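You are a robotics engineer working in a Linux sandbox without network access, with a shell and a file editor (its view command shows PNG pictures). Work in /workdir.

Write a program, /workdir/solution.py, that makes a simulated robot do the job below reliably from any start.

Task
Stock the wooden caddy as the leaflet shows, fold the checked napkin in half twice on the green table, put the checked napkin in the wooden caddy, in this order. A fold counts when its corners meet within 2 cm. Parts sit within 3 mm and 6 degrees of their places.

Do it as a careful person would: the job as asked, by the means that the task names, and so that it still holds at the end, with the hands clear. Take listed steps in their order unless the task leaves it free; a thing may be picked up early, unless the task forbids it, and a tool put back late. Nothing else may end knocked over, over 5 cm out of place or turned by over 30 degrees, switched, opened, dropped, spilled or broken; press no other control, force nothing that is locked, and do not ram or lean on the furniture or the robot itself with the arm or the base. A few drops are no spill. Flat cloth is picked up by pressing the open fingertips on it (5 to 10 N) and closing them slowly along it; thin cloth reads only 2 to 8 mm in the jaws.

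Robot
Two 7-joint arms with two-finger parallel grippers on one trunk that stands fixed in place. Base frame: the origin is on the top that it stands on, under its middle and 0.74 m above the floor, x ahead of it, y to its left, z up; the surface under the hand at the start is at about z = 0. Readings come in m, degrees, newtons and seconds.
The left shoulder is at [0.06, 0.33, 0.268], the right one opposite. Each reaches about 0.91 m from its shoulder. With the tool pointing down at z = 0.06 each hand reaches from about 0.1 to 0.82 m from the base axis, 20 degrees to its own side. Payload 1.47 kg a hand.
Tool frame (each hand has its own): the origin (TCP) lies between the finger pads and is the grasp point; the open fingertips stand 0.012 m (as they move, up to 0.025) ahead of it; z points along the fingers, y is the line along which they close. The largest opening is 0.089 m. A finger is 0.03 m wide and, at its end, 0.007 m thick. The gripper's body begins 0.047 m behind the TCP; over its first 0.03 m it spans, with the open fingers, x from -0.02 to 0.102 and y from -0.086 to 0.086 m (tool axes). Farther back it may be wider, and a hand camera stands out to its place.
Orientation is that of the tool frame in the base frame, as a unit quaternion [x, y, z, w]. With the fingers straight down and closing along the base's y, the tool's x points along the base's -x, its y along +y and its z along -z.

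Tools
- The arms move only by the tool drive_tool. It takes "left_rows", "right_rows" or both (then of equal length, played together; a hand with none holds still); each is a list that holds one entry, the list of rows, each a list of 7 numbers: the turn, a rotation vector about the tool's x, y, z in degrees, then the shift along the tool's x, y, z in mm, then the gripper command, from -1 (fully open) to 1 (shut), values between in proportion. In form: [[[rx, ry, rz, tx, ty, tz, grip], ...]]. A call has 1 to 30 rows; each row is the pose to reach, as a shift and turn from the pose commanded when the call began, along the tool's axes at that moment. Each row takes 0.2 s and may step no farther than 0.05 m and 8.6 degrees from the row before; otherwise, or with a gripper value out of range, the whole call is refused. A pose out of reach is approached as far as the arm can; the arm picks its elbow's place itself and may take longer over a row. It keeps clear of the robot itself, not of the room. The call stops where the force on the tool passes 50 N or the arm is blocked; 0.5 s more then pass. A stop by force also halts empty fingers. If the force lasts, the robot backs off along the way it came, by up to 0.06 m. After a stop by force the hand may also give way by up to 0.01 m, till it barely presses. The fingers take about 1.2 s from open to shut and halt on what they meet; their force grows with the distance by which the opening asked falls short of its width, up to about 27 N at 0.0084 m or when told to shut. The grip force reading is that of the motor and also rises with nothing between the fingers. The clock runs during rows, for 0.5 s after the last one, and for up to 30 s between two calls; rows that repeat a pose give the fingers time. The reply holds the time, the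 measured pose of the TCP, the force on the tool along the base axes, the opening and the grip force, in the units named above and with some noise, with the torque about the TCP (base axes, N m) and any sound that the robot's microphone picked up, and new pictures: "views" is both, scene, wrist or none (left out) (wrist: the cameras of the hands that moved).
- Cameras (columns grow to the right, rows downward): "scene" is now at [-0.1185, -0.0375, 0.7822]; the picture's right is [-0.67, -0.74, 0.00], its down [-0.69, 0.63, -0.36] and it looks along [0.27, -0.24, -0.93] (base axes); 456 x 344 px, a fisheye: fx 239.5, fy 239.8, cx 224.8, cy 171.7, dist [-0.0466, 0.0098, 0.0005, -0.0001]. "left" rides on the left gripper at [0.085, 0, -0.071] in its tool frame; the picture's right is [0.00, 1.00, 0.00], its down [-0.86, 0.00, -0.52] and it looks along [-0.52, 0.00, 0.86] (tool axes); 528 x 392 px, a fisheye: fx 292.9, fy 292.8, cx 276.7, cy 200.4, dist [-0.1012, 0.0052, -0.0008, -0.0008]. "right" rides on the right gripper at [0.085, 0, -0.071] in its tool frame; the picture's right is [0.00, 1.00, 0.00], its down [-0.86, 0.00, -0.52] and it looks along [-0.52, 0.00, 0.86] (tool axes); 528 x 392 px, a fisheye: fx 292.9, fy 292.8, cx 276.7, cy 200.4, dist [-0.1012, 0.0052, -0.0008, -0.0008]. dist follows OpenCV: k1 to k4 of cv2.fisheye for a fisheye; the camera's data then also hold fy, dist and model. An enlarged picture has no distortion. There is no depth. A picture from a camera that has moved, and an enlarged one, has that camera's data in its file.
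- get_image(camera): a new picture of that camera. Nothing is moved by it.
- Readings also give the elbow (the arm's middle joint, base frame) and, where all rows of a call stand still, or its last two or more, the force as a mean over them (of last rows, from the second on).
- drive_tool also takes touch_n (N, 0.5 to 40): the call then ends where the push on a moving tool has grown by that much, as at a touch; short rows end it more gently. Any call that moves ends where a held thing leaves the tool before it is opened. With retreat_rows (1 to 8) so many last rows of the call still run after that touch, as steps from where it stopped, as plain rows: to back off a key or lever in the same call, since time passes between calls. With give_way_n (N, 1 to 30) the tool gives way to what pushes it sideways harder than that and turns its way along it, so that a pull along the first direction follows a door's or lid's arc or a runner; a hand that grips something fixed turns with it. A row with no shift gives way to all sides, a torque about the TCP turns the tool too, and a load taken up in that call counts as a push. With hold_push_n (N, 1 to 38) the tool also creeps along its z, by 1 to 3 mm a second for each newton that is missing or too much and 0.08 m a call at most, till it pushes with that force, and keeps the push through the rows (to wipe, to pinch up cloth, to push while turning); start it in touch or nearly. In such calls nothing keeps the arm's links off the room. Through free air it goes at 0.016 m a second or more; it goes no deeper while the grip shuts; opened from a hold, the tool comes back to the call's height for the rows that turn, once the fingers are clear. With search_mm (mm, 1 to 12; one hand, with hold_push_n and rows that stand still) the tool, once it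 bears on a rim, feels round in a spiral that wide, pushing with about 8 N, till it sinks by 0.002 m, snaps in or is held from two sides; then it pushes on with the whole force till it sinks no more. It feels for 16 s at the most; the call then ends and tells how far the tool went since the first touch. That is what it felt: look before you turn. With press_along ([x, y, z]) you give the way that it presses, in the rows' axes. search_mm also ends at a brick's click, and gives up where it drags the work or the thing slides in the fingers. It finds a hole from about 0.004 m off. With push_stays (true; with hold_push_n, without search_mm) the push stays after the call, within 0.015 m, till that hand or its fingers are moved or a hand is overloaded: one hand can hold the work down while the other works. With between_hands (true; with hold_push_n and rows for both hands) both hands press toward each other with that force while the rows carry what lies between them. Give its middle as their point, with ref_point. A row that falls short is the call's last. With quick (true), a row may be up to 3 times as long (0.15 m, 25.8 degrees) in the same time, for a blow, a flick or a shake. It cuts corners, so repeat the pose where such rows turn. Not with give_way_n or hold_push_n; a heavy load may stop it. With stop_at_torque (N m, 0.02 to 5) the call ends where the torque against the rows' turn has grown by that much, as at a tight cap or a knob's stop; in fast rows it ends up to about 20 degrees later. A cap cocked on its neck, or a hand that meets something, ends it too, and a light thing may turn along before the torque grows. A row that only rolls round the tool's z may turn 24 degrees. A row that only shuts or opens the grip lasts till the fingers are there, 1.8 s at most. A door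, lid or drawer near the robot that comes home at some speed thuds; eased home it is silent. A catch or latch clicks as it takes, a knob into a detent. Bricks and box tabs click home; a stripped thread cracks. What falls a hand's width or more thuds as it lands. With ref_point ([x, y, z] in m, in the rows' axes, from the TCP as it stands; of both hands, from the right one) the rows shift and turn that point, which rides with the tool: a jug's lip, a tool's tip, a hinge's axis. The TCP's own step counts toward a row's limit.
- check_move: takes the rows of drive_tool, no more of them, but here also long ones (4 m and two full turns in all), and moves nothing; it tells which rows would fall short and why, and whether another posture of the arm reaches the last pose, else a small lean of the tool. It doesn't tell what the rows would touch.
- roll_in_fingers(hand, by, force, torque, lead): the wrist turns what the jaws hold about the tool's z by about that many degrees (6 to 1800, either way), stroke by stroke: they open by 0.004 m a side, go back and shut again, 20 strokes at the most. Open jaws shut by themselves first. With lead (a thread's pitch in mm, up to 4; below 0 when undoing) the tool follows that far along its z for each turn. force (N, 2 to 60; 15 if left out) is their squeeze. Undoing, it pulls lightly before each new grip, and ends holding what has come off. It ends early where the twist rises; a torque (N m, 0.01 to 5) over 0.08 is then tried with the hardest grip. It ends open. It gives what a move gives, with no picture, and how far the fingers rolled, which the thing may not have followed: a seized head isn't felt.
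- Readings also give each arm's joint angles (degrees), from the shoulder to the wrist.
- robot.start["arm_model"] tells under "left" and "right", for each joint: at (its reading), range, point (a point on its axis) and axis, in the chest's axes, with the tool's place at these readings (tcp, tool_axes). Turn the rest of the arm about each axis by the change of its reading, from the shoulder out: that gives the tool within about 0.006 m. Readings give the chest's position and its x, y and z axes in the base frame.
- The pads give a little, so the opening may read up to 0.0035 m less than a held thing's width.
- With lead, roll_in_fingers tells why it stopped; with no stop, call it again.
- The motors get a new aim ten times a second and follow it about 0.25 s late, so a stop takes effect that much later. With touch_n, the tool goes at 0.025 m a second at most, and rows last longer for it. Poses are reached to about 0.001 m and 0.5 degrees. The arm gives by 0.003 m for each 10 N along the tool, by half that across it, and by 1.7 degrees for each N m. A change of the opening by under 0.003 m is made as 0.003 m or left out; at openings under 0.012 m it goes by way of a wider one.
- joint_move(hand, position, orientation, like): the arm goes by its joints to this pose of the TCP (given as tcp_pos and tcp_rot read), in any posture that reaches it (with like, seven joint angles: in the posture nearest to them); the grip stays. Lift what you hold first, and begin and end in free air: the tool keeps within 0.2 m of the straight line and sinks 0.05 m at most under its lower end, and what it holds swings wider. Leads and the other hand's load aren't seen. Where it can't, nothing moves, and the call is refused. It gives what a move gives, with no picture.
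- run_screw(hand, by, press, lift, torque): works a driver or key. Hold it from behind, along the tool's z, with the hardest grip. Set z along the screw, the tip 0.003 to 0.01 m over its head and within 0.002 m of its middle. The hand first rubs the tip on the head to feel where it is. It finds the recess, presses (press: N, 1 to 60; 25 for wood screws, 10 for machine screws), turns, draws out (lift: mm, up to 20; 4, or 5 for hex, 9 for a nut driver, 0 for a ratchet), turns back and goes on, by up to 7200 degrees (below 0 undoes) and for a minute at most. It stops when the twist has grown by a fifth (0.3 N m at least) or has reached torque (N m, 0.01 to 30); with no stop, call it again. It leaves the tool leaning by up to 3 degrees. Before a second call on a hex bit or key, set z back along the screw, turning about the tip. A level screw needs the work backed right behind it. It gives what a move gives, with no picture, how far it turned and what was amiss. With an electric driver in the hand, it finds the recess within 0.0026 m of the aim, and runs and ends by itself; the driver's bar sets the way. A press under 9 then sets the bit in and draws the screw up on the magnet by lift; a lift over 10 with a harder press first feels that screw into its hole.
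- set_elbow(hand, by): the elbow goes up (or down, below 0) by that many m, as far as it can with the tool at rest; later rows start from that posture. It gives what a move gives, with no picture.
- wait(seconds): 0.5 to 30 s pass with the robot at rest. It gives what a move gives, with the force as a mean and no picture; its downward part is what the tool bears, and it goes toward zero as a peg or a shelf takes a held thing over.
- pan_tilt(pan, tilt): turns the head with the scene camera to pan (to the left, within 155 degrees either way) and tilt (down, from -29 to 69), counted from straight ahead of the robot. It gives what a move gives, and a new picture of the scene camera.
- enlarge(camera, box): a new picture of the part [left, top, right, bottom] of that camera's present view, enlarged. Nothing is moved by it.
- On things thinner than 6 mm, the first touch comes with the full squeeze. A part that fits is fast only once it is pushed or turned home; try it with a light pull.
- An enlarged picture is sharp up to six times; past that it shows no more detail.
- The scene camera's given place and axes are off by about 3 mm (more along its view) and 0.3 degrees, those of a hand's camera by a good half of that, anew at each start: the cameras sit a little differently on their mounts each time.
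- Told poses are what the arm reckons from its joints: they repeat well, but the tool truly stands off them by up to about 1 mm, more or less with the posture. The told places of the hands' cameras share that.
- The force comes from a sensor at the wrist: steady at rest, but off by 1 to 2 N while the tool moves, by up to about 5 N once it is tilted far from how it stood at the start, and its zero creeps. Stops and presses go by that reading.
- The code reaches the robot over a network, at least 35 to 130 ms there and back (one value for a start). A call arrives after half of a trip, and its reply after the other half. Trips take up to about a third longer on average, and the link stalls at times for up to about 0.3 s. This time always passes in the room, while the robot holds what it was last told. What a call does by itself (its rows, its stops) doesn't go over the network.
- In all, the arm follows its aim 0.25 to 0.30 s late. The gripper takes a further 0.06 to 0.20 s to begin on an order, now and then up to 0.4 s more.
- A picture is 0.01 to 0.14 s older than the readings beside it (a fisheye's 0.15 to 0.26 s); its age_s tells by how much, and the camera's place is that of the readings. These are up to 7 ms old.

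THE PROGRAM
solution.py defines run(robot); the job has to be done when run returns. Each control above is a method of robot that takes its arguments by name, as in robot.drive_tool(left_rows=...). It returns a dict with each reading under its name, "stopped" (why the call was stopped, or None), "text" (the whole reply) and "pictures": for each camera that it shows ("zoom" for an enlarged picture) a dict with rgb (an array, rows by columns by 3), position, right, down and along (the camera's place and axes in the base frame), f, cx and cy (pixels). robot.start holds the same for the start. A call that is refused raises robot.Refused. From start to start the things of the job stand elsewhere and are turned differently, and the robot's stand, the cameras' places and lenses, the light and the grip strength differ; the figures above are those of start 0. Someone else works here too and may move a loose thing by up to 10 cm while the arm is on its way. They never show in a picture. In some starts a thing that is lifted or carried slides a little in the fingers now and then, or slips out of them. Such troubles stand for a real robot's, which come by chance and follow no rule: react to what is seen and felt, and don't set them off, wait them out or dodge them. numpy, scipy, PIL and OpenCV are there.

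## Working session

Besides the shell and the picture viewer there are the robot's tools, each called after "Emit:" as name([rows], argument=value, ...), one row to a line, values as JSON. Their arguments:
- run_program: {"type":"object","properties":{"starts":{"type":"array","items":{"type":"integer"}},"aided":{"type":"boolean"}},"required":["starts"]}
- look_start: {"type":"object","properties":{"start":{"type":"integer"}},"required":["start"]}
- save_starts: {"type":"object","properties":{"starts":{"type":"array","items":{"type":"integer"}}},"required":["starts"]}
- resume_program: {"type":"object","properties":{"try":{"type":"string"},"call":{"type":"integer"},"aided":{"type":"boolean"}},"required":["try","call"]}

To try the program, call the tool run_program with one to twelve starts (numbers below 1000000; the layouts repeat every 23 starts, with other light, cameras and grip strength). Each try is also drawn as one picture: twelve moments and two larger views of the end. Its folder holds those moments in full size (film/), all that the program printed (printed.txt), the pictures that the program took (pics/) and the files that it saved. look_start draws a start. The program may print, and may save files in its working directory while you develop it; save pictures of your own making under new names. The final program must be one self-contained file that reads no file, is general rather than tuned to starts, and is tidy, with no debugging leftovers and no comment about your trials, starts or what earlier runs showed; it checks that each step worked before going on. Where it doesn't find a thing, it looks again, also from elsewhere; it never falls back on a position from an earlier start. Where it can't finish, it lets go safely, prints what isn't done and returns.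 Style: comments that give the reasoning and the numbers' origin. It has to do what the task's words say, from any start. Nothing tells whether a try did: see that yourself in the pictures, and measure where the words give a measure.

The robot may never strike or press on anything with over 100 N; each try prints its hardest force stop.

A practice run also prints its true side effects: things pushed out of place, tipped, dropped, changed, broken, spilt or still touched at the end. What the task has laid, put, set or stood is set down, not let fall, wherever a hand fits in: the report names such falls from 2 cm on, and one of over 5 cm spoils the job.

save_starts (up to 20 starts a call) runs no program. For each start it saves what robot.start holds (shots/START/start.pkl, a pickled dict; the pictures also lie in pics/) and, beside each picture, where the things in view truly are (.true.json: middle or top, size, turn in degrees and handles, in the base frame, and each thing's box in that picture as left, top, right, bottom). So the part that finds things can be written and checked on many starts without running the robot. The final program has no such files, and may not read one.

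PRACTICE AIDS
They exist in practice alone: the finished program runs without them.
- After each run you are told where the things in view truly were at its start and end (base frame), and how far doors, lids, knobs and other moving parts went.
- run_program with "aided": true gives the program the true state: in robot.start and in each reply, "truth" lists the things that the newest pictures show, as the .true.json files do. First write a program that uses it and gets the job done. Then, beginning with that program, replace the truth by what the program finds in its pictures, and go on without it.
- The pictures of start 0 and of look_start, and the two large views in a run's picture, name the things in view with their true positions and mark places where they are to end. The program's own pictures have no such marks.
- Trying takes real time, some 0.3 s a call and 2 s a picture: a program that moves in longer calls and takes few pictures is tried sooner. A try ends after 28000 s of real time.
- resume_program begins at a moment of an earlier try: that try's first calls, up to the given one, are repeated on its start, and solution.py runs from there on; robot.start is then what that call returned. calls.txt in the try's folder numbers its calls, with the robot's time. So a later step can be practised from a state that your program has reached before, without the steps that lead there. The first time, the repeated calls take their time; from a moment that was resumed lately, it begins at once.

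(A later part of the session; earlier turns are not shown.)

Emit:
run_program(starts=[176,177,178,179,180,181,182,183,184,185,186,187], aided=true)

```text
start 176: the program ran to its end; ended at 424 s after 284 calls; force stops 0; side effects: none; picture: runs/134_start176/film.png
truly, at the start (base frame, m): white shaker middle [0.717, -0.297, 0.048], turned 135.0 degrees; black shaker middle [0.674, -0.419, 0.048], turned 135.0 degrees; red sauce bottle middle [0.552, -0.462, 0.055], turned 135.0 degrees; green sauce bottle middle [0.729, -0.364, 0.055], turned 135.0 degrees; orange sauce bottle middle [0.607, -0.407, 0.055], turned 135.0 degrees; ranch bottle middle [0.662, -0.352, 0.055], turned 135.0 degrees; lime juice bottle middle [0.619, -0.474, 0.055], turned 135.0 degrees; checked napkin middle [0.194, 0.027, 0.014], its own corners [[0.247, 0.031, 0.001], [0.231, -0.055, 0.004], [0.12, -0.092, 0.001], [0.168, 0.155, 0.001]], 35% lying open; green table top [0.214, -0.26, 0.0], turned 135.0 degrees; wooden caddy top [0.508, -0.227, 0.006], turned 135.0 degrees; table caddy leaflet middle [0.321, -0.571, 0.133], turned 128.0 degrees; wooden caddy middle [0.486, -0.249, 0.015], turned 135.0 degrees; bottle board middle [0.654, -0.399, 0.004], turned 135.0 degrees
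truly, at the end (base frame, m): white shaker middle [0.479, -0.425, 0.048], turned 135.0 degrees; black shaker middle [0.45, -0.397, 0.048], turned 135.0 degrees; red sauce bottle middle [0.422, -0.368, 0.055], turned 135.0 degrees; green sauce bottle middle [0.395, -0.341, 0.055], turned 135.0 degrees; orange sauce bottle middle [0.366, -0.313, 0.055], turned 135.0 degrees; ranch bottle middle [0.337, -0.284, 0.055], turned 135.0 degrees; lime juice bottle middle [0.31, -0.256, 0.055], turned 135.0 degrees; checked napkin middle [0.497, -0.227, 0.011], its own corners [[0.389, -0.23, 0.008], [0.39, -0.217, 0.008], [0.384, -0.226, 0.007], [0.389, -0.231, 0.008]], 24% lying open; green table top [0.214, -0.26, 0.0], turned 135.0 degrees; wooden caddy top [0.508, -0.227, 0.006], turned 135.0 degrees; wooden caddy middle [0.486, -0.249, 0.015], turned 135.0 degrees; bottle board middle [0.654, -0.399, 0.004], turned 135.0 degrees; table caddy leaflet middle [0.321, -0.571, 0.133], turned 128.0 degrees
Done: the caddy is stocked, and the napkin lies in it, folded twice.
short@70 search cr(0.30 0.77) cr(0.19 0.41) cl(0.22 0.66) cl(0.22 0.63) lw2.0[25,1:0.6] cr(0.22 0.40) rw2.4[1:1.3] snag 0.83 D285 f(0:1,2 0.36 6,-5) f(1:-1,0 0.27 4,-5) 
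 fold1@206 -4,3 -7,7 | P(349,168 0.93) el( 0.13 9,-1) er(0:2,-1 0.11 7,0) lw4.0[15,2:1.3] rw6.8[-11,-5:2.0] over 0.00 
 pinched2 1,-2,5 -6,5,0 J-156 | 
 hung 1,-2,5 -6,-8,3 J-148 | el( 0.22 -2,-14) er(1:2,1 0.31 2,10) t(1:-3,-1 0.37 g2,-9) stray 14.7 
 laid2 1,-2,5 -9,-18,2 J-160 | 
 hung 0,-3,5 -3,-4,2 J-147 | el( 0.22 -2,-18) er(1:2,-0 0.29 -2,3) t(1:-2,-1 0.37 g6,-2) stray 11.6 
 laid2 1,-2,6 -8,-13,-1 J-157 | 
 hung 1,-2,6 -5,-4,2 J-145 | el( 0.23 -3,-18) er(1:2,-0 0.25 -2,1) t(1:-2,-1 0.38 g6,-0) stray 10.3 
 laid2 -0,-3,6 -8,-12,-1 J-156 | 
 hung 0,-3,6 -5,-4,2 J-148 | el( 0.23 -3,-19) er(1:2,-0 0.24 -5,-0) t(1:-2,-1 0.39 g9,1) stray 10.9 
 laid2 1,-2,6 -7,-11,-1 J-160 | 
 fold2@264 -8,-12 -9,-11 -8,-8 M14 | W(290,313) tray [0.7, -1.5, 0.0] 0.1 P(172,178 0.90) rw4.8[-0:2.5] 
 pinched@277 -8,-12 -7,-10 -7,-8 M14 | 
 tray@282 -2,-11 -9,-11 -8,-10 M14 | W(290,314) tray [-0.7, -0.1, 0.0] -0.0 room [8.3, -4.5, 6.0] [45. 25.] [0.166 0.174] elb-331@134 real 1042

start 177: the program ran to its end; ended at 484 s after 289 calls; force stops 0; side effects: none; picture: runs/134_start177/film.png
truly, at the start (base frame, m): white shaker middle [0.717, -0.297, 0.048], turned 135.0 degrees; black shaker middle [0.674, -0.419, 0.048], turned 135.0 degrees; red sauce bottle middle [0.552, -0.462, 0.055], turned 135.0 degrees; green sauce bottle middle [0.729, -0.364, 0.055], turned 135.0 degrees; orange sauce bottle middle [0.607, -0.407, 0.055], turned 135.0 degrees; ranch bottle middle [0.662, -0.352, 0.055], turned 135.0 degrees; lime juice bottle middle [0.619, -0.474, 0.055], turned 135.0 degrees; checked napkin middle [0.194, 0.027, 0.014], its own corners [[0.247, 0.031, 0.001], [0.231, -0.055, 0.004], [0.12, -0.092, 0.001], [0.168, 0.155, 0.001]], 35% lying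 open; green table top [0.214, -0.26, 0.0], turned 135.0 degrees; wooden caddy top [0.508, -0.227, 0.006], turned 135.0 degrees; table caddy leaflet middle [0.292, -0.649, 0.133], turned 134.0 degrees; wooden caddy middle [0.486, -0.249, 0.015], turned 135.0 degrees
truly, at the end (base frame, m): white shaker middle [0.467, -0.423, 0.048], turned 136.0 degrees; black shaker middle [0.439, -0.395, 0.048], turned 135.0 degrees; red sauce bottle middle [0.41, -0.366, 0.055], turned 136.0 degrees; green sauce bottle middle [0.383, -0.338, 0.055], turned 134.0 degrees; orange sauce bottle middle [0.354, -0.309, 0.055], turned 137.0 degrees; ranch bottle middle [0.326, -0.28, 0.055], turned 136.0 degrees; lime juice bottle middle [0.299, -0.251, 0.055], turned 134.0 degrees; checked napkin middle [0.49, -0.225, 0.013], its own corners [[0.386, -0.211, 0.008], [0.386, -0.208, 0.007], [0.38, -0.215, 0.007], [0.385, -0.213, 0.009]], 22% lying open; green table top [0.214, -0.26, 0.0], turned 135.0 degrees; wooden caddy top [0.497, -0.225, 0.006], turned 134.0 degrees; wooden caddy middle [0.475, -0.247, 0.015], turned 134.0 degrees; bottle board middle [0.654, -0.399, 0.004], turned 135.0 degrees; soup bowl middle [0.368, 0.679, 0.194], turned -135.0 degrees
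Done: the caddy is stocked, and the napkin lies in it, folded twice.
search short@71 search search cr(0.33 0.76) cr(0.20 0.43) cl(0.19 0.57) cl(0.18 0.58) lw2.4[8:1.3] cr(0.20 0.36) rw1.9[-18,14,9,2:1.1] snag 0.84 D281 f(0:2,-3 0.39 2,-8) f(1:1,3 0.25 2,7) 
 fold1@209 -4,4 -6,1 | P(346,167 0.93) el( 0.12 5,-0) er(0:1,-0 0.13 4,0) lw4.0[14,7,-7,-4:1.3] rw4.8[-13,-24,19,9:2.2] over 0.00 
 pinched2 1,-1,4 -6,1,0 J-159 | 
 hung 1,-1,4 -8,-9,3 J-152 | el( 0.22 -2,-21) er(1:4,2 0.32 -1,2) t(1:-2,1 0.40 g6,-2) stray 14.4 
 laid2 1,-1,4 -8,-16,1 J-159 | 
 hung 1,-1,4 -7,-6,3 J-152 | el( 0.22 0,-17) er(1:3,2 0.26 2,4) t(1:-1,2 0.38 g3,-4) stray 11.2 
 laid2 1,-1,4 -8,-13,-1 J-159 | 
 hung 1,-1,4 -9,-5,3 J-152 | el( 0.25 -3,-21) er(1:4,2 0.26 -3,-1) t(1:-1,2 0.37 g7,1) stray 10.3 
 laid2 1,-1,4 -8,-12,-2 J-160 | 
 hung 0,-1,4 -8,-5,3 J-152 | el( 0.24 -0,-19) er(1:3,2 0.25 1,0) t(1:-0,2 0.39 g3,-1) stray 9.9 
 laid2 1,-1,4 -8,-11,-2 J-159 | 
 fold2@269 -9,-11 -1,-5 1,-4 M14 | W(289,312) tray [6.1, -5.3, 0.0] 0.4 P(169,175 0.91) rw5.6[7:2.5] 
 pinched@282 -8,-11 -1,-4 1,-3 M14 | 
 tray@287 -1,-9 -3,-4 -2,-2 M9 | W(289,313) tray [-1.1, -0.6, 0.0] -0.0 room [4.4, -1.4, 6.0] [46. 25.] [0.165 0.168] elb-332@135 real 1136

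start 178: the program ran to its end; ended at 274 s after 209 calls; force stops 0; side effects: none; picture: runs/134_start178/film.png
truly, at the start (base frame, m): white shaker middle [0.717, -0.297, 0.048], turned 135.0 degrees; black shaker middle [0.674, -0.419, 0.048], turned 135.0 degrees; red sauce bottle middle [0.552, -0.462, 0.055], turned 135.0 degrees; green sauce bottle middle [0.729, -0.364, 0.055], turned 135.0 degrees; orange sauce bottle middle [0.607, -0.407, 0.055], turned 135.0 degrees; ranch bottle middle [0.662, -0.352, 0.055], turned 135.0 degrees; lime juice bottle middle [0.619, -0.474, 0.055], turned 135.0 degrees; checked napkin middle [0.194, 0.027, 0.014], its own corners [[0.247, 0.031, 0.001], [0.231, -0.055, 0.004], [0.12, -0.092, 0.001], [0.168, 0.155, 0.001]], 35% lying open; green table top [0.214, -0.26, 0.0], turned 135.0 degrees; wooden caddy top [0.508, -0.227, 0.006], turned 135.0 degrees; table caddy leaflet middle [0.272, -0.558, 0.133], turned 147.0 degrees; wooden caddy middle [0.486, -0.249, 0.015], turned 135.0 degrees; bottle board middle [0.654, -0.399, 0.004], turned 135.0 degrees
truly, at the end (base frame, m): white shaker middle [0.479, -0.425, 0.048], turned 115.0 degrees; black shaker middle [0.45, -0.397, 0.048], turned 131.0 degrees; red sauce bottle middle [0.422, -0.369, 0.055], turned 135.0 degrees; green sauce bottle middle [0.395, -0.341, 0.055], turned 135.0 degrees; orange sauce bottle middle [0.366, -0.312, 0.055], turned 134.0 degrees; ranch bottle middle [0.629, -0.381, 0.023], turned 133.0 degrees; lime juice bottle middle [0.619, -0.474, 0.055], turned 135.0 degrees; checked napkin middle [0.194, 0.027, 0.014], its own corners [[0.247, 0.031, 0.001], [0.231, -0.055, 0.004], [0.12, -0.092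, 0.001], [0.168, 0.155, 0.001]], 35% lying open; green table top [0.214, -0.26, 0.0], turned 135.0 degrees; wooden caddy top [0.508, -0.227, 0.006], turned 135.0 degrees; wooden caddy middle [0.486, -0.249, 0.015], turned 135.0 degrees; bottle board middle [0.654, -0.399, 0.004], turned 135.0 degrees; table caddy leaflet middle [0.272, -0.558, 0.133], turned 147.0 degrees; soup bowl middle [0.368, 0.679, 0.194], turned -135.0 degrees
I have to stop: I can't find the ranch standing anywhere. Not done: stocking the ranch, stocking the lime juice, folding the napkin, putting the napkin in the caddy.
STOP stopped in row 4 (right hand): the held thing left the tool; the comma short@80 search STOP stopped in row 4 (right hand): the held thing left the tool; the comma elb-264@108 real 390

start 179: the program ran to its end; ended at 408 s after 278 calls; force stops 0; side effects: none; picture: runs/134_start179/film.png
truly, at the start (base frame, m): white shaker middle [0.717, -0.297, 0.048], turned 135.0 degrees; black shaker middle [0.674, -0.419, 0.048], turned 135.0 degrees; red sauce bottle middle [0.552, -0.462, 0.055], turned 135.0 degrees; green sauce bottle middle [0.729, -0.364, 0.055], turned 135.0 degrees; orange sauce bottle middle [0.607, -0.407, 0.055], turned 135.0 degrees; ranch bottle middle [0.662, -0.352, 0.055], turned 135.0 degrees; lime juice bottle middle [0.619, -0.474, 0.055], turned 135.0 degrees; checked napkin middle [0.194, 0.027, 0.014], its own corners [[0.247, 0.031, 0.001], [0.231, -0.055, 0.004], [0.12, -0.092, 0.001], [0.168, 0.155, 0.001]], 35% lying open; green table top [0.214, -0.26, 0.0], turned 135.0 degrees; wooden caddy top [0.508, -0.227, 0.006], turned 135.0 degrees; table caddy leaflet middle [0.284, -0.571, 0.133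], turned 121.0 degrees; wooden caddy middle [0.486, -0.249, 0.015], turned 135.0 degrees; bottle board middle [0.654, -0.399, 0.004], turned 135.0 degrees
truly, at the end (base frame, m): white shaker middle [0.479, -0.426, 0.048], turned 135.0 degrees; black shaker middle [0.45, -0.397, 0.048], turned 136.0 degrees; red sauce bottle middle [0.423, -0.368, 0.055], turned 134.0 degrees; green sauce bottle middle [0.394, -0.34, 0.055], turned 135.0 degrees; orange sauce bottle middle [0.366, -0.312, 0.055], turned 135.0 degrees; ranch bottle middle [0.339, -0.284, 0.055], turned 135.0 degrees; lime juice bottle middle [0.31, -0.257, 0.055], turned 135.0 degrees; checked napkin middle [0.499, -0.221, 0.011], its own corners [[0.39, -0.207, 0.008], [0.391, -0.203, 0.008], [0.386, -0.212, 0.007], [0.396, -0.201, 0.009]], 24% lying open; green table top [0.214, -0.26, 0.0], turned 135.0 degrees; wooden caddy top [0.508, -0.227, 0.006], turned 135.0 degrees; wooden caddy middle [0.486, -0.249, 0.015], turned 135.0 degrees; bottle board middle [0.654, -0.399, 0.004], turned 135.0 degrees; table caddy leaflet middle [0.284, -0.571, 0.133], turned 121.0 degrees
Done: the caddy is stocked, and the napkin lies in it, folded twice.
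short@70 search cr(0.32 0.80) cr(0.20 0.39) cl(0.26 0.77) cl(0.25 0.75) lw2.6[7:1.3] cr(0.21 0.37) rw1.9[10,11,-9,-17,-2:1.4] snag 0.81 D285 f(0:2,4 0.38 -2,-2) f(1:-0,1 0.25 -2,2) 
 fold1@208 -2,4 -6,1 | P(351,168 0.94) el( 0.15 6,-2) er(0:2,-2 0.14 4,-1) lw5.1[14,13,-12,2:1.2] rw5.8[-26,16,7,2:2.0] over 0.00 
 pinched2 1,-1,3 -5,1,0 J-155 | 
 hung 1,-2,2 -8,-6,2 J-149 | el( 0.23 -2,-22) er(1:4,0 0.29 3,3) t(1:-2,-0 0.34 g2,-2) stray 14.8 
 laid2 1,-2,3 -8,-16,1 J-160 | 
 hung 1,-1,3 -7,-3,2 J-147 | el( 0.23 -1,-20) er(1:3,-1 0.20 1,-2) t(1:-1,-0 0.33 g3,0) stray 10.4 
 laid2 1,-2,2 -6,-11,-2 J-158 | 
 hung 0,-1,2 -8,-2,1 J-146 | el( 0.25 2,-19) er(1:4,-1 0.20 5,-1) t(1:-0,-0 0.32 g-0,1) stray 9.6 
 laid2 0,-1,3 -6,-10,-2 J-156 | 
 fold2@258 -7,-10 -4,-9 -4,-8 M12 | W(293,315) tray [0.7, -0.1, 0.0] 0.0 P(171,179 0.93) rw4.8[7:2.5] 
 pinched@271 -6,-11 -4,5 -1,-6 M16 | 
 tray@276 -3,-10 -2,5 -2,-4 M15 | W(291,315) tray [0.0, -0.1, 0.0] 0.0 room [11.4, -0.7, 6.0] [37. 23.] [0.166 0.169] elb-344@133 real 928

start 180: the program ran to its end; ended at 424 s after 274 calls; force stops 0; side effects: none; picture: runs/134_start180/film.png
truly, at the start (base frame, m): white shaker middle [0.717, -0.297, 0.048], turned 135.0 degrees; black shaker middle [0.674, -0.419, 0.048], turned 135.0 degrees; red sauce bottle middle [0.552, -0.462, 0.055], turned 135.0 degrees; green sauce bottle middle [0.729, -0.364, 0.055], turned 135.0 degrees; orange sauce bottle middle [0.607, -0.407, 0.055], turned 135.0 degrees; ranch bottle middle [0.662, -0.352, 0.055], turned 135.0 degrees; lime juice bottle middle [0.619, -0.474, 0.055], turned 135.0 degrees; checked napkin middle [0.194, 0.027, 0.014], its own corners [[0.247, 0.031, 0.001], [0.231, -0.055, 0.004], [0.12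, -0.092, 0.001], [0.168, 0.155, 0.001]], 35% lying open; green table top [0.214, -0.26, 0.0], turned 135.0 degrees; wooden caddy top [0.508, -0.227, 0.006], turned 135.0 degrees; table caddy leaflet middle [0.3, -0.642, 0.133], turned 149.0 degrees; wooden caddy middle [0.486, -0.249, 0.015], turned 135.0 degrees; bottle board middle [0.654, -0.399, 0.004], turned 135.0 degrees
truly, at the end (base frame, m): white shaker middle [0.477, -0.427, 0.048], turned 134.0 degrees; black shaker middle [0.449, -0.399, 0.048], turned 124.0 degrees; red sauce bottle middle [0.419, -0.371, 0.055], turned 137.0 degrees; green sauce bottle middle [0.392, -0.343, 0.055], turned 135.0 degrees; orange sauce bottle middle [0.364, -0.315, 0.055], turned 136.0 degrees; ranch bottle middle [0.335, -0.286, 0.055], turned 135.0 degrees; lime juice bottle middle [0.306, -0.258, 0.055], turned 135.0 degrees; checked napkin middle [0.493, -0.229, 0.01], its own corners [[0.384, -0.226, 0.008], [0.384, -0.221, 0.008], [0.379, -0.225, 0.007], [0.385, -0.226, 0.009]], 24% lying open; green table top [0.214, -0.26, 0.0], turned 135.0 degrees; wooden caddy top [0.504, -0.229, 0.006], turned 135.0 degrees; wooden caddy middle [0.483, -0.251, 0.015], turned 135.0 degrees; bottle board middle [0.654, -0.399, 0.004], turned 135.0 degrees; soup bowl middle [0.368, 0.679, 0.194], turned -135.0 degrees
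Done: the caddy is stocked, and the napkin lies in it, folded twice.
search short@71 search search cr(0.35 0.79) cr(0.21 0.42) cl(0.22 0.62) cl(0.22 0.63) lw2.5[4:1.3] cr(0.21 0.40) rw2.5[-3:1.3] snag 0.81 D287 f(0:1,4 0.34 6,4) f(1:0,1 0.30 7,0) 
 fold1@206 -4,3 -8,-1 | P(343,166 0.93) el( 0.14 8,2) er(0:2,-2 0.13 6,-0) lw4.7[29,7:0.8] rw4.0[-16,2:2.2] over 0.00 
 pinched2 1,-1,4 -6,-2,0 J-156 | 
 hung 1,-2,4 -6,-6,1 J-148 | el( 0.27 0,-18) er(2:-1,-2 0.30 -8,-12) t(1:-2,0 0.40 g4,-4) stray 11.8 
 laid2 1,-2,4 -6,-14,-1 J-160 | 
 hung 0,-1,4 -5,-4,1 J-146 | el( 0.28 0,-19) er(1:2,-0 0.23 -2,-1) t(1:-2,-0 0.41 g6,1) stray 8.8 
 laid2 0,-1,4 -6,-10,-1 J-158 | 
 hung 1,-2,4 -4,-3,1 J-146 | el( 0.28 0,-18) er(1:2,-0 0.20 -2,-1) t(1:-2,0 0.40 g6,0) stray 7.1 
 laid2 1,-1,4 -5,-9,-1 J-157 | 
 fold2@254 -6,-10 -2,-4 -2,-4 M11 | W(287,311) tray [2.1, -5.8, 0.0] 0.3 P(170,174 0.90) rw4.7[6:2.5] 
 pinched@267 -6,-8 -1,-1 -2,-2 M10 | 
 tray@272 1,-6 -4,-3 -4,-4 M6 | W(287,310) tray [0.7, -0.1, 0.0] -0.0 room [5.5, -5.5, 6.0] [46. 25.] [0.164 0.168] elb-330@181 real 1004

start 181: the program ran to its end; ended at 454 s after 286 calls; force stops 0; side effects: none; picture: runs/134_start181/film.png
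truly, at the start (base frame, m): white shaker middle [0.717, -0.297, 0.048], turned 135.0 degrees; black shaker middle [0.674, -0.419, 0.048], turned 135.0 degrees; red sauce bottle middle [0.552, -0.462, 0.055], turned 135.0 degrees; green sauce bottle middle [0.729, -0.364, 0.055], turned 135.0 degrees; orange sauce bottle middle [0.607, -0.407, 0.055], turned 135.0 degrees; ranch bottle middle [0.662, -0.352, 0.055], turned 135.0 degrees; lime juice bottle middle [0.619, -0.474, 0.055], turned 135.0 degrees; checked napkin middle [0.194, 0.027, 0.014], its own corners [[0.247, 0.031, 0.001], [0.231, -0.055, 0.004], [0.12, -0.092, 0.001], [0.168, 0.155, 0.001]], 35% lying open; green table top [0.214, -0.26, 0.0], turned 135.0 degrees; wooden caddy top [0.508, -0.227, 0.006], turned 135.0 degrees; table caddy leaflet middle [0.298, -0.626, 0.133], turned 128.0 degrees; wooden caddy middle [0.486, -0.249, 0.015], turned 135.0 degrees; bottle board middle [0.654, -0.399, 0.004], turned 135.0 degrees
truly, at the end (base frame, m): white shaker middle [0.475, -0.427, 0.048], turned 135.0 degrees; black shaker middle [0.446, -0.399, 0.048], turned 135.0 degrees; red sauce bottle middle [0.418, -0.37, 0.055], turned 137.0 degrees; green sauce bottle middle [0.389, -0.342, 0.055], turned 134.0 degrees; orange sauce bottle middle [0.361, -0.313, 0.055], turned 135.0 degrees; ranch bottle middle [0.333, -0.285, 0.055], turned 135.0 degrees; lime juice bottle middle [0.305, -0.256, 0.055], turned 135.0 degrees; checked napkin middle [0.494, -0.225, 0.01], its own corners [[0.385, -0.219, 0.008], [0.385, -0.216, 0.007], [0.381, -0.221, 0.007], [0.384, -0.219, 0.009]], 24% lying open; green table top [0.214, -0.26, 0.0], turned 135.0 degrees; wooden caddy top [0.504, -0.23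, 0.006], turned 135.0 degrees; wooden caddy middle [0.482, -0.251, 0.015], turned 135.0 degrees; bottle board middle [0.654, -0.399, 0.004], turned 135.0 degrees; soup bowl middle [0.368, 0.679, 0.194], turned -135.0 degrees
Done: the caddy is stocked, and the napkin lies in it, folded twice.
search short@71 search cr(0.30 0.73) cr(0.18 0.42) cl(0.22 0.68) cl(0.24 0.75) lw2.3[10,3:1.0] cr(0.20 0.39) rw2.0[7:1.3] snag 0.84 D285 f(0:4,3 0.41 4,-2) f(1:0,3 0.28 1,3) 
 fold1@206 -4,1 -6,-1 | P(346,168 0.93) el( 0.13 6,-4) er(0:2,-1 0.11 5,-1) lw4.0[20,7,-2,-3:1.1] rw5.2[-10,-10,15,1:1.8] over 0.00 
 pinched2 1,-1,2 -6,-1,0 J-157 | 
 hung 0,-1,1 -9,-8,3 J-151 | el( 0.18 6,-20) er(1:5,2 0.31 5,6) t(1:-1,1 0.39 g1,-6) stray 15.0 
 laid2 0,-1,2 -8,-15,0 J-161 | 
 hung 1,-1,1 -8,-5,2 J-149 | el( 0.20 1,-22) er(1:4,1 0.26 -1,2) t(1:-1,1 0.39 g6,-2) stray 10.3 
 laid2 0,-1,2 -8,-12,-2 J-158 | 
 hung 0,-1,2 -4,-4,3 J-150 | el( 0.20 4,-16) er(1:4,1 0.24 3,7) t(1:-0,2 0.39 g1,-7) stray 10.4 
 laid2 1,-1,2 -8,-11,-2 J-161 | 
 hung 0,-1,2 -6,-4,3 J-149 | el( 0.24 3,-21) er(1:4,2 0.23 -0,0) t(1:-1,2 0.39 g5,-0) stray 9.0 
 laid2 1,-1,1 -8,-11,-2 J-158 | 
 fold2@266 -8,-11 1,-6 -1,-3 M13 | W(290,314) tray [0.7, -1.5, 0.0] 0.3 P(170,176 0.93) rw4.8[5:2.5] 
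 pinched@279 -8,-11 1,-4 -1,-3 M14 | 
 tray@284 -1,-6 -1,-3 -2,-2 M6 | W(290,314) tray [-0.7, -0.1, 0.0] -0.0 room [8.0, -1.9, 6.0] [43. 27.] [0.165 0.169] elb-337@181 real 1131

start 182: the program ran to its end; ended at 409 s after 277 calls; force stops 0; side effects: none; picture: runs/134_start182/film.png
truly, at the start (base frame, m): white shaker middle [0.717, -0.297, 0.048], turned 135.0 degrees; black shaker middle [0.674, -0.419, 0.048], turned 135.0 degrees; red sauce bottle middle [0.552, -0.462, 0.055], turned 135.0 degrees; green sauce bottle middle [0.729, -0.364, 0.055], turned 135.0 degrees; orange sauce bottle middle [0.607, -0.407, 0.055], turned 135.0 degrees; ranch bottle middle [0.662, -0.352, 0.055], turned 135.0 degrees; lime juice bottle middle [0.619, -0.474, 0.055], turned 135.0 degrees; checked napkin middle [0.194, 0.027, 0.014], its own corners [[0.247, 0.031, 0.001], [0.231, -0.055, 0.004], [0.12, -0.092, 0.001], [0.168, 0.155, 0.001]], 35% lying open; green table top [0.214, -0.26, 0.0], turned 135.0 degrees; wooden caddy top [0.508, -0.227, 0.006], turned 135.0 degrees; table caddy leaflet middle [0.334, -0.637, 0.133], turned 153.0 degrees; wooden caddy middle [0.486, -0.249, 0.015], turned 135.0 degrees; bottle board middle [0.654, -0.399, 0.004], turned 135.0 degrees
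truly, at the end (base frame, m): white shaker middle [0.478, -0.425, 0.048], turned 132.0 degrees; black shaker middle [0.451, -0.397, 0.048], turned 132.0 degrees; red sauce bottle middle [0.422, -0.368, 0.055], turned 135.0 degrees; green sauce bottle middle [0.393, -0.34, 0.055], turned 135.0 degrees; orange sauce bottle middle [0.365, -0.311, 0.055], turned 135.0 degrees; ranch bottle middle [0.337, -0.283, 0.055], turned 135.0 degrees; lime juice bottle middle [0.309, -0.255, 0.055], turned 132.0 degrees; checked napkin middle [0.502, -0.229, 0.013], its own corners [[0.396, -0.216, 0.008], [0.396, -0.223, 0.008], [0.388, -0.212, 0.007], [0.395, -0.218, 0.008]], 23% lying open; green table top [0.214, -0.26, 0.0], turned 135.0 degrees; wooden caddy top [0.507, -0.227, 0.006], turned 135.0 degrees; wooden caddy middle [0.485, -0.249, 0.015], turned 135.0 degrees; bottle board middle [0.654, -0.399, 0.004], turned 135.0 degrees; soup bowl middle [0.368, 0.679, 0.194], turned -135.0 degrees
Done: the caddy is stocked, and the napkin lies in it, folded twice.
search search short@72 search search cr(0.30 0.79) cr(0.20 0.44) cl(0.18 0.57) cl(0.21 0.62) lw2.4[13,2:0.9] cr(0.21 0.42) rw2.4[1:1.3] snag 0.83 D284 f(0:2,-1 0.36 2,-6) f(1:-0,3 0.32 1,4) 
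 fold1@208 -4,-4 -6,1 | P(344,168 0.92) el( 0.13 7,-2) er(0:2,-4 0.13 5,-4) lw4.3[12,11,-8:1.0] rw4.8[-4,0,-7:1.7] over 0.00 
 pinched2 0,-3,2 -6,1,0 J-157 | 
 hung 1,-2,2 -10,-3,0 J-150 | el( 0.29 3,-17) er(1:4,1 0.27 4,4) t(1:-0,2 0.43 g1,-5) stray 10.8 
 laid2 0,-3,2 -6,-11,-2 J-161 | 
 hung 1,-2,3 -8,0,0 J-147 | el( 0.25 1,-14) er(1:4,1 0.22 1,5) t(1:0,2 0.42 g3,-6) stray 9.8 
 laid2 1,-4,3 -5,-9,-2 J-158 | 
 hung 1,-4,3 -7,0,0 J-150 | el( 0.26 1,-16) er(1:3,1 0.22 -0,2) t(1:-1,2 0.42 g4,-3) stray 8.6 
 laid2 1,-4,2 -6,-8,-2 J-161 | 
 fold2@257 -6,-8 4,-2 4,1 M14 | W(288,313) tray [0.0, -1.5, 0.0] 0.3 P(169,175 0.91) rw7.7[-5:2.5] 
 pinched@270 -6,-8 4,1 5,2 M15 | 
 tray@275 13,2 4,3 5,5 M14 | W(290,313) tray [0.7, -0.1, 0.0] 0.0 room [4.6, -4.4, 6.0] [44. 21.] [0.164 0.17 ] elb-336@137 real 949

start 183: the program ran to its end; ended at 421 s after 284 calls; force stops 0; side effects: none; picture: runs/134_start183/film.png
truly, at the start (base frame, m): white shaker middle [0.717, -0.297, 0.048], turned 135.0 degrees; black shaker middle [0.674, -0.419, 0.048], turned 135.0 degrees; red sauce bottle middle [0.552, -0.462, 0.055], turned 135.0 degrees; green sauce bottle middle [0.729, -0.364, 0.055], turned 135.0 degrees; orange sauce bottle middle [0.607, -0.407, 0.055], turned 135.0 degrees; ranch bottle middle [0.662, -0.352, 0.055], turned 135.0 degrees; lime juice bottle middle [0.619, -0.474, 0.055], turned 135.0 degrees; checked napkin middle [0.194, 0.027, 0.014], its own corners [[0.247, 0.031, 0.001], [0.231, -0.055, 0.004], [0.12, -0.092, 0.001], [0.168, 0.155, 0.001]], 35% lying open; green table top [0.214, -0.26, 0.0], turned 135.0 degrees; wooden caddy top [0.508, -0.227, 0.006], turned 135.0 degrees; table caddy leaflet middle [0.241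, -0.581, 0.133], turned 146.0 degrees; wooden caddy middle [0.486, -0.249, 0.015], turned 135.0 degrees; bottle board middle [0.654, -0.399, 0.004], turned 135.0 degrees
truly, at the end (base frame, m): white shaker middle [0.479, -0.426, 0.048], turned 114.0 degrees; black shaker middle [0.451, -0.398, 0.048], turned 136.0 degrees; red sauce bottle middle [0.422, -0.369, 0.055], turned 135.0 degrees; green sauce bottle middle [0.394, -0.34, 0.055], turned 134.0 degrees; orange sauce bottle middle [0.366, -0.312, 0.055], turned 135.0 degrees; ranch bottle middle [0.338, -0.284, 0.055], turned 135.0 degrees; lime juice bottle middle [0.311, -0.256, 0.055], turned 135.0 degrees; checked napkin middle [0.497, -0.227, 0.01], its own corners [[0.388, -0.222, 0.008], [0.388, -0.218, 0.008], [0.382, -0.222, 0.007], [0.387, -0.222, 0.009]], 25% lying open; green table top [0.214, -0.26, 0.0], turned 135.0 degrees; wooden caddy top [0.508, -0.227, 0.006], turned 135.0 degrees; wooden caddy middle [0.486, -0.249, 0.015], turned 135.0 degrees; bottle board middle [0.654, -0.399, 0.004], turned 135.0 degrees; soup bowl middle [0.368, 0.679, 0.194], turned -135.0 degrees; table caddy leaflet middle [0.241, -0.581, 0.133], turned 146.0 degrees
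Done: the caddy is stocked, and the napkin lies in it, folded twice.
search short@71 cr(0.31 0.80) cr(0.12 0.43) cl(0.20 0.56) cl(0.20 0.54) lw2.4[4:1.3] cr(0.17 0.40) rw2.4[-1:1.3] snag 0.93 D288 f(0:3,5 0.38 5,2) f(1:-1,1 0.30 2,1) 
 fold1@205 -4,-0 -8,8 | P(349,168 0.94) el( 0.16 11,-2) er(0:1,-1 0.13 8,-2) lw4.0[10,14,-8:1.0] rw5.2[-21,10,9:2.0] over 0.00 
 pinched2 1,-1,2 -7,1,0 J-156 | 
 hung 1,-1,2 -8,-9,1 J-149 | el( 0.25 0,-18) er(2:-1,-2 0.24 -7,-12) t(1:-2,1 0.27 g3,-5) stray 13.6 
 laid2 1,-1,2 -6,-14,0 J-160 | 
 hung 0,-1,2 -4,-6,2 J-147 | el( 0.21 2,-21) er(1:2,-1 0.23 -0,2) t(1:-2,0 0.28 g4,-3) stray 11.5 
 laid2 0,-1,2 -6,-12,-1 J-157 | 
 hung 0,-1,2 -4,-4,2 J-150 | el( 0.24 1,-21) er(1:2,-0 0.22 -0,3) t(1:-3,0 0.30 g5,-4) stray 10.7 
 laid2 1,-1,2 -6,-11,-1 J-160 | 
 hung 0,-1,2 -5,-5,2 J-146 | el( 0.22 1,-21) er(1:1,-0 0.22 -0,4) t(1:-3,0 0.28 g5,-4) stray 11.4 
 laid2 1,-1,2 -7,-11,-1 J-157 | 
 fold2@264 -6,-11 4,-4 3,-3 M12 | W(291,314) tray [0.0, -1.5, 0.0] 0.1 P(171,178 0.94) rw5.2[6:2.5] 
 pinched@277 -6,-11 3,-3 3,-3 M12 | 
 tray@282 1,-7 -2,-4 -3,-3 M7 | W(291,314) tray [0.0, -0.1, 0.0] 0.0 room [5.8, -5.2, 6.0] [44. 22.] [0.165 0.171] elb-330@179 real 1011

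start 184: the program ran to its end; ended at 407 s after 273 calls; force stops 0; side effects: none; picture: runs/134_start184/film.png
truly, at the start (base frame, m): white shaker middle [0.717, -0.297, 0.048], turned 135.0 degrees; black shaker middle [0.674, -0.419, 0.048], turned 135.0 degrees; red sauce bottle middle [0.552, -0.462, 0.055], turned 135.0 degrees; green sauce bottle middle [0.729, -0.364, 0.055], turned 135.0 degrees; orange sauce bottle middle [0.607, -0.407, 0.055], turned 135.0 degrees; ranch bottle middle [0.662, -0.352, 0.055], turned 135.0 degrees; lime juice bottle middle [0.619, -0.474, 0.055], turned 135.0 degrees; checked napkin middle [0.194, 0.027, 0.014], its own corners [[0.247, 0.031, 0.001], [0.231, -0.055, 0.004], [0.12, -0.092, 0.001], [0.168, 0.155, 0.001]], 35% lying open; green table top [0.214, -0.26, 0.0], turned 135.0 degrees; wooden caddy top [0.508, -0.227, 0.006], turned 135.0 degrees; table caddy leaflet middle [0.249, -0.608, 0.133], turned 127.0 degrees; wooden caddy middle [0.486, -0.249, 0.015], turned 135.0 degrees; bottle board middle [0.654, -0.399, 0.004], turned 135.0 degrees
truly, at the end (base frame, m): white shaker middle [0.479, -0.426, 0.048], turned 135.0 degrees; black shaker middle [0.451, -0.397, 0.048], turned 135.0 degrees; red sauce bottle middle [0.423, -0.368, 0.055], turned 135.0 degrees; green sauce bottle middle [0.395, -0.34, 0.055], turned 135.0 degrees; orange sauce bottle middle [0.366, -0.312, 0.055], turned 135.0 degrees; ranch bottle middle [0.338, -0.285, 0.055], turned 135.0 degrees; lime juice bottle middle [0.309, -0.256, 0.055], turned 135.0 degrees; checked napkin middle [0.498, -0.226, 0.01], its own corners [[0.389, -0.223, 0.008], [0.389, -0.217, 0.008], [0.384, -0.221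, 0.007], [0.39, -0.223, 0.01]], 25% lying open; green table top [0.214, -0.26, 0.0], turned 135.0 degrees; wooden caddy top [0.508, -0.227, 0.006], turned 135.0 degrees; wooden caddy middle [0.486, -0.249, 0.015], turned 135.0 degrees; bottle board middle [0.654, -0.399, 0.004], turned 135.0 degrees; soup bowl middle [0.368, 0.679, 0.194], turned -135.0 degrees
Done: the caddy is stocked, and the napkin lies in it, folded twice.
short@70 cr(0.31 0.80) cr(0.19 0.41) cl(0.23 0.66) cl(0.25 0.66) lw2.4[9:1.3] cr(0.18 0.38) rw2.0[11,9:1.0] snag 0.89 D282 f(0:1,1 0.38 2,-3) f(1:-0,0 0.27 2,-1) 
 fold1@205 -5,2 -7,6 | P(351,168 0.94) el( 0.13 10,-2) er(0:3,-3 0.14 8,-0) lw3.6[14,4:1.3] rw4.1[-13,3:2.1] over 0.00 
 pinched2 0,-3,4 -5,6,0 J-155 | 
 hung 0,-3,3 -11,-4,0 J-148 | el( 0.23 3,-16) er(1:5,-4 0.22 2,-3) t(1:-0,-1 0.21 g3,-1) stray 11.5 
 laid2 1,-2,4 -5,-12,-2 J-160 | 
 hung 0,-3,4 -9,-1,-1 J-146 | el( 0.21 -0,-11) er(1:5,-1 0.18 0,4) t(1:-0,-0 0.19 g5,-5) stray 11.0 
 laid2 -0,-3,4 -6,-11,-2 J-158 | 
 hung 0,-3,3 -10,0,-1 J-145 | el( 0.20 0,-10) er(1:4,-1 0.17 0,4) t(1:-1,-0 0.20 g5,-5) stray 9.8 
 laid2 0,-3,4 -6,-8,-2 J-157 | 
 fold2@253 -6,-9 -4,-5 -1,-4 M11 | W(290,313) tray [-0.7, -1.5, 0.0] -0.1 P(171,177 0.94) rw4.8[4:2.5] 
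 pinched@266 -6,-9 -4,-4 -2,-5 M11 | 
 tray@271 1,-6 -5,-4 -4,-4 M7 | W(290,313) tray [0.7, -0.1, 0.0] 0.0 room [-1.4, -3.3, 6.0] [45. 25.] [0.165 0.171] elb-329@133 real 985

start 185: the program ran to its end; ended at 430 s after 287 calls; force stops 0; side effects: none; picture: runs/134_start185/film.png
truly, at the start (base frame, m): white shaker middle [0.717, -0.297, 0.048], turned 135.0 degrees; black shaker middle [0.674, -0.419, 0.048], turned 135.0 degrees; red sauce bottle middle [0.552, -0.462, 0.055], turned 135.0 degrees; green sauce bottle middle [0.729, -0.364, 0.055], turned 135.0 degrees; orange sauce bottle middle [0.607, -0.407, 0.055], turned 135.0 degrees; ranch bottle middle [0.662, -0.352, 0.055], turned 135.0 degrees; lime juice bottle middle [0.619, -0.474, 0.055], turned 135.0 degrees; checked napkin middle [0.194, 0.027, 0.014], its own corners [[0.247, 0.031, 0.001], [0.231, -0.055, 0.004], [0.12, -0.092, 0.001], [0.168, 0.155, 0.001]], 35% lying open; green table top [0.214, -0.26, 0.0], turned 135.0 degrees; wooden caddy top [0.508, -0.227, 0.006], turned 135.0 degrees; table caddy leaflet middle [0.346, -0.633, 0.133], turned 123.0 degrees; wooden caddy middle [0.486, -0.249, 0.015], turned 135.0 degrees; bottle board middle [0.654, -0.399, 0.004], turned 135.0 degrees
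truly, at the end (base frame, m): white shaker middle [0.48, -0.426, 0.048], turned 115.0 degrees; black shaker middle [0.452, -0.397, 0.048], turned 134.0 degrees; red sauce bottle middle [0.423, -0.368, 0.055], turned 135.0 degrees; green sauce bottle middle [0.394, -0.341, 0.055], turned 135.0 degrees; orange sauce bottle middle [0.367, -0.312, 0.055], turned 135.0 degrees; ranch bottle middle [0.338, -0.283, 0.055], turned 135.0 degrees; lime juice bottle middle [0.309, -0.256, 0.055], turned 135.0 degrees; checked napkin middle [0.496, -0.229, 0.01], its own corners [[0.387, -0.227, 0.008], [0.387, -0.222, 0.008], [0.382, -0.229, 0.007], [0.386, -0.228, 0.009]], 24% lying open; green table top [0.214, -0.26, 0.0], turned 135.0 degrees; wooden caddy top [0.508, -0.227, 0.006], turned 135.0 degrees; wooden caddy middle [0.486, -0.249, 0.015], turned 135.0 degrees; bottle board middle [0.654, -0.399, 0.004], turned 135.0 degrees; table caddy leaflet middle [0.346, -0.633, 0.133], turned 123.0 degrees; soup bowl middle [0.368, 0.679, 0.194], turned -135.0 degrees
Done: the caddy is stocked, and the napkin lies in it, folded twice.
search short@71 search search search cr(0.31 0.79) cr(0.33 0.40) cl(0.21 0.63) cl(0.21 0.59) lw2.4[11,8:1.0] cr(0.22 0.43) rw2.4[0:1.3] snag 0.81 D285 f(0:1,-0 0.37 5,-4) f(1:-1,-0 0.28 4,-2) 
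 fold1@209 -6,3 -8,4 | P(347,166 0.93) el( 0.12 6,-0) er(0:1,-3 0.12 5,-1) lw4.3[10,-6:1.4] rw4.8[-21,2:2.3] over 0.00 
 pinched2 0,-3,4 -8,1,0 J-156 | 
 hung 1,-2,3 -7,-7,0 J-148 | el( 0.27 4,-22) er(2:0,-4 0.30 -8,-18) t(1:-1,-2 0.36 g3,2) stray 12.7 
 laid2 1,-3,4 -6,-14,0 J-160 | 
 hung 1,-2,4 -7,-4,1 J-146 | el( 0.28 2,-23) er(1:3,-3 0.23 -1,-7) t(1:-2,-2 0.37 g6,6) stray 9.2 
 laid2 1,-2,4 -5,-11,-2 J-159 | 
 hung 1,-2,3 -6,-4,0 J-146 | el( 0.27 4,-18) er(1:3,-2 0.22 1,-3) t(1:-1,-1 0.37 g3,1) stray 10.2 
 laid2 0,-3,3 -6,-10,-2 J-159 | 
 hung 1,-2,3 -6,-3,0 J-146 | el( 0.27 2,-19) er(1:3,-2 0.21 0,-2) t(1:-1,-1 0.37 g4,2) stray 9.6 
 laid2 1,-2,3 -5,-9,-2 J-158 | 
 fold2@267 -6,-10 -6,-7 -4,-6 M11 | W(288,313) tray [-1.4, -3.0, 0.0] -0.1 P(170,175 0.91) rw4.8[3:2.5] 
 pinched@280 -6,-10 -4,-6 -4,-5 M11 | 
 tray@285 -1,-8 -4,-5 -4,-4 M9 | W(290,313) tray [0.7, -0.1, 0.0] 0.0 room [5.8, -6.8, 6.0] [47. 26.] [0.164 0.17 ] elb-330@183 real 1055

start 186: the program ran to its end; ended at 415 s after 272 calls; force stops 0; side effects: none; picture: runs/134_start186/film.png
truly, at the start (base frame, m): white shaker middle [0.717, -0.297, 0.048], turned 135.0 degrees; black shaker middle [0.674, -0.419, 0.048], turned 135.0 degrees; red sauce bottle middle [0.552, -0.462, 0.055], turned 135.0 degrees; green sauce bottle middle [0.729, -0.364, 0.055], turned 135.0 degrees; orange sauce bottle middle [0.607, -0.407, 0.055], turned 135.0 degrees; ranch bottle middle [0.662, -0.352, 0.055], turned 135.0 degrees; lime juice bottle middle [0.619, -0.474, 0.055], turned 135.0 degrees; checked napkin middle [0.194, 0.027, 0.014], its own corners [[0.247, 0.031, 0.001], [0.231, -0.055, 0.004], [0.12, -0.092, 0.001], [0.168, 0.155, 0.001]], 35% lying open; green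 table top [0.214, -0.26, 0.0], turned 135.0 degrees; wooden caddy top [0.508, -0.227, 0.006], turned 135.0 degrees; table caddy leaflet middle [0.264, -0.628, 0.133], turned 122.0 degrees; wooden caddy middle [0.486, -0.249, 0.015], turned 135.0 degrees; bottle board middle [0.654, -0.399, 0.004], turned 135.0 degrees
truly, at the end (base frame, m): white shaker middle [0.48, -0.426, 0.048], turned 131.0 degrees; black shaker middle [0.45, -0.397, 0.048], turned 135.0 degrees; red sauce bottle middle [0.423, -0.369, 0.055], turned 135.0 degrees; green sauce bottle middle [0.395, -0.34, 0.055], turned 132.0 degrees; orange sauce bottle middle [0.366, -0.312, 0.055], turned 135.0 degrees; ranch bottle middle [0.339, -0.284, 0.055], turned 135.0 degrees; lime juice bottle middle [0.31, -0.256, 0.055], turned 135.0 degrees; checked napkin middle [0.496, -0.226, 0.01], its own corners [[0.387, -0.223, 0.008], [0.387, -0.218, 0.008], [0.382, -0.224, 0.007], [0.387, -0.223, 0.009]], 24% lying open; green table top [0.214, -0.26, 0.0], turned 135.0 degrees; wooden caddy top [0.508, -0.227, 0.006], turned 135.0 degrees; wooden caddy middle [0.486, -0.249, 0.015], turned 135.0 degrees; bottle board middle [0.654, -0.399, 0.004], turned 135.0 degrees; soup bowl middle [0.368, 0.679, 0.194], turned -135.0 degrees
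Done: the caddy is stocked, and the napkin lies in it, folded twice.
search short@71 cr(0.33 0.78) cr(0.22 0.42) cl(0.22 0.65) cl(0.23 0.63) lw2.1[-2:1.3] cr(0.22 0.39) rw2.4[8:1.3] snag 0.77 D284 f(0:-0,4 0.39 4,-1) f(1:-1,2 0.30 5,2) 
 fold1@205 -4,6 -8,7 | P(351,169 0.93) el( 0.15 11,1) er(0:0,-2 0.13 6,-1) lw3.6[7:1.7] rw4.8[1:1.7] over 0.00 
 pinched2 1,-2,4 -8,5,0 J-157 | 
 hung 1,-2,4 -7,-6,0 J-150 | el( 0.27 -1,-14) er(2:0,-1 0.32 -6,-7) t(1:-2,1 0.40 g3,-9) stray 13.5 
 laid2 1,-2,4 -5,-15,0 J-161 | 
 hung 1,-2,4 -7,-3,0 J-148 | el( 0.27 -0,-13) er(1:2,-1 0.22 -0,4) t(1:-2,2 0.38 g5,-6) stray 9.6 
 laid2 0,-1,4 -4,-10,-2 J-158 | 
 hung 1,-2,5 -5,-2,0 J-150 | el( 0.27 0,-14) er(1:2,-1 0.22 1,4) t(1:-3,2 0.40 g4,-6) stray 9.1 
 laid2 1,-2,5 -5,-9,-2 J-161 | 
 fold2@252 -5,-9 -3,-4 -3,-4 M10 | W(290,313) tray [2.1, -1.5, 0.0] 0.3 P(171,175 0.88) rw4.8[3:2.5] 
 pinched@265 -5,-9 -4,-4 -4,-4 M10 | 
 tray@270 -1,-8 -4,-4 -4,-4 M8 | W(290,313) tray [-0.7, -0.1, 0.0] -0.0 room [6.1, -2.3, 6.0] [44. 28.] [0.166 0.168] elb-338@134 real 1001

start 187: the program ran to its end; ended at 417 s after 278 calls; force stops 0; side effects: none; picture: runs/134_start187/film.png
truly, at the start (base frame, m): white shaker middle [0.717, -0.297, 0.048], turned 135.0 degrees; black shaker middle [0.674, -0.419, 0.048], turned 135.0 degrees; red sauce bottle middle [0.552, -0.462, 0.055], turned 135.0 degrees; green sauce bottle middle [0.729, -0.364, 0.055], turned 135.0 degrees; orange sauce bottle middle [0.607, -0.407, 0.055], turned 135.0 degrees; ranch bottle middle [0.662, -0.352, 0.055], turned 135.0 degrees; lime juice bottle middle [0.619, -0.474, 0.055], turned 135.0 degrees; checked napkin middle [0.194, 0.027, 0.014], its own corners [[0.247, 0.031, 0.001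], [0.231, -0.056, 0.004], [0.12, -0.092, 0.001], [0.168, 0.155, 0.001]], 35% lying open; green table top [0.214, -0.26, 0.0], turned 135.0 degrees; wooden caddy top [0.508, -0.227, 0.006], turned 135.0 degrees; table caddy leaflet middle [0.335, -0.607, 0.133], turned 139.0 degrees; wooden caddy middle [0.486, -0.249, 0.015], turned 135.0 degrees; bottle board middle [0.654, -0.4, 0.004], turned 135.0 degrees
truly, at the end (base frame, m): white shaker middle [0.478, -0.427, 0.048], turned 115.0 degrees; black shaker middle [0.449, -0.399, 0.048], turned 135.0 degrees; red sauce bottle middle [0.421, -0.37, 0.055], turned 135.0 degrees; green sauce bottle middle [0.393, -0.343, 0.055], turned 131.0 degrees; orange sauce bottle middle [0.365, -0.315, 0.055], turned 131.0 degrees; ranch bottle middle [0.335, -0.287, 0.055], turned 134.0 degrees; lime juice bottle middle [0.308, -0.259, 0.055], turned 135.0 degrees; checked napkin middle [0.497, -0.23, 0.01], its own corners [[0.388, -0.228, 0.008], [0.389, -0.219, 0.007], [0.384, -0.226, 0.007], [0.387, -0.227, 0.008]], 25% lying open; green table top [0.214, -0.26, 0.0], turned 135.0 degrees; wooden caddy top [0.506, -0.229, 0.006], turned 135.0 degrees; wooden caddy middle [0.484, -0.251, 0.015], turned 135.0 degrees; bottle board middle [0.654, -0.4, 0.004], turned 135.0 degrees; table caddy leaflet middle [0.335, -0.607, 0.133], turned 139.0 degrees; soup bowl middle [0.368, 0.679, 0.194], turned -135.0 degrees
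Done: the caddy is stocked, and the napkin lies in it, folded twice.
short@16 short@70 search cr(0.33 0.77) cr(0.21 0.41) cl(0.21 0.62) cl(0.21 0.62) lw2.4[25,2:0.5] cr(0.20 0.34) rw2.4[7:1.3] snag 0.71 D287 f(0:2,1 0.40 5,-6) f(1:-1,1 0.28 2,-4) 
 fold1@206 -3,3 -8,-2 | P(345,168 0.92) el( 0.14 4,1) er(0:2,-3 0.16 4,3) lw4.8[10,13,3,-11,-9,14:1.2] rw4.8[-1,-1,-15,-4,-8,3:2.2] over 0.00 
 pinched2 1,-2,1 -6,-1,0 J-157 | 
 hung 1,-2,1 -6,-8,2 J-150 | el( 0.26 1,-20) er(2:0,-4 0.31 -9,-16) t(1:-1,-2 0.40 g5,0) stray 12.0 
 laid2 1,-2,2 -5,-13,0 J-161 | 
 hung 1,-2,1 -8,-5,2 J-148 | el( 0.23 7,-22) er(1:3,-2 0.25 1,-3) t(1:-2,-2 0.40 g4,2) stray 11.0 
 laid2 1,-2,2 -7,-11,-2 J-157 | 
 hung 0,-3,2 -5,-4,2 J-150 | el( 0.24 5,-20) er(1:3,-3 0.23 1,-2) t(1:-2,-2 0.39 g4,2) stray 9.9 
 laid2 1,-2,2 -5,-11,-2 J-161 | 
 fold2@258 -6,-10 -4,-8 -3,-7 M11 | W(290,314) tray [-2.1, -1.5, 0.0] -0.5 P(170,178 0.88) rw4.8[13:2.5] 
 pinched@271 -6,-11 -4,-7 -3,-7 M12 | 
 tray@276 -1,-8 -4,-7 -6,-7 M9 | W(289,313) tray [2.1, -0.5, 0.0] 0.9 room [2.6, -3.8, 6.0] [48. 24.] [0.166 0.17 ] elb-332@134 real 982
```

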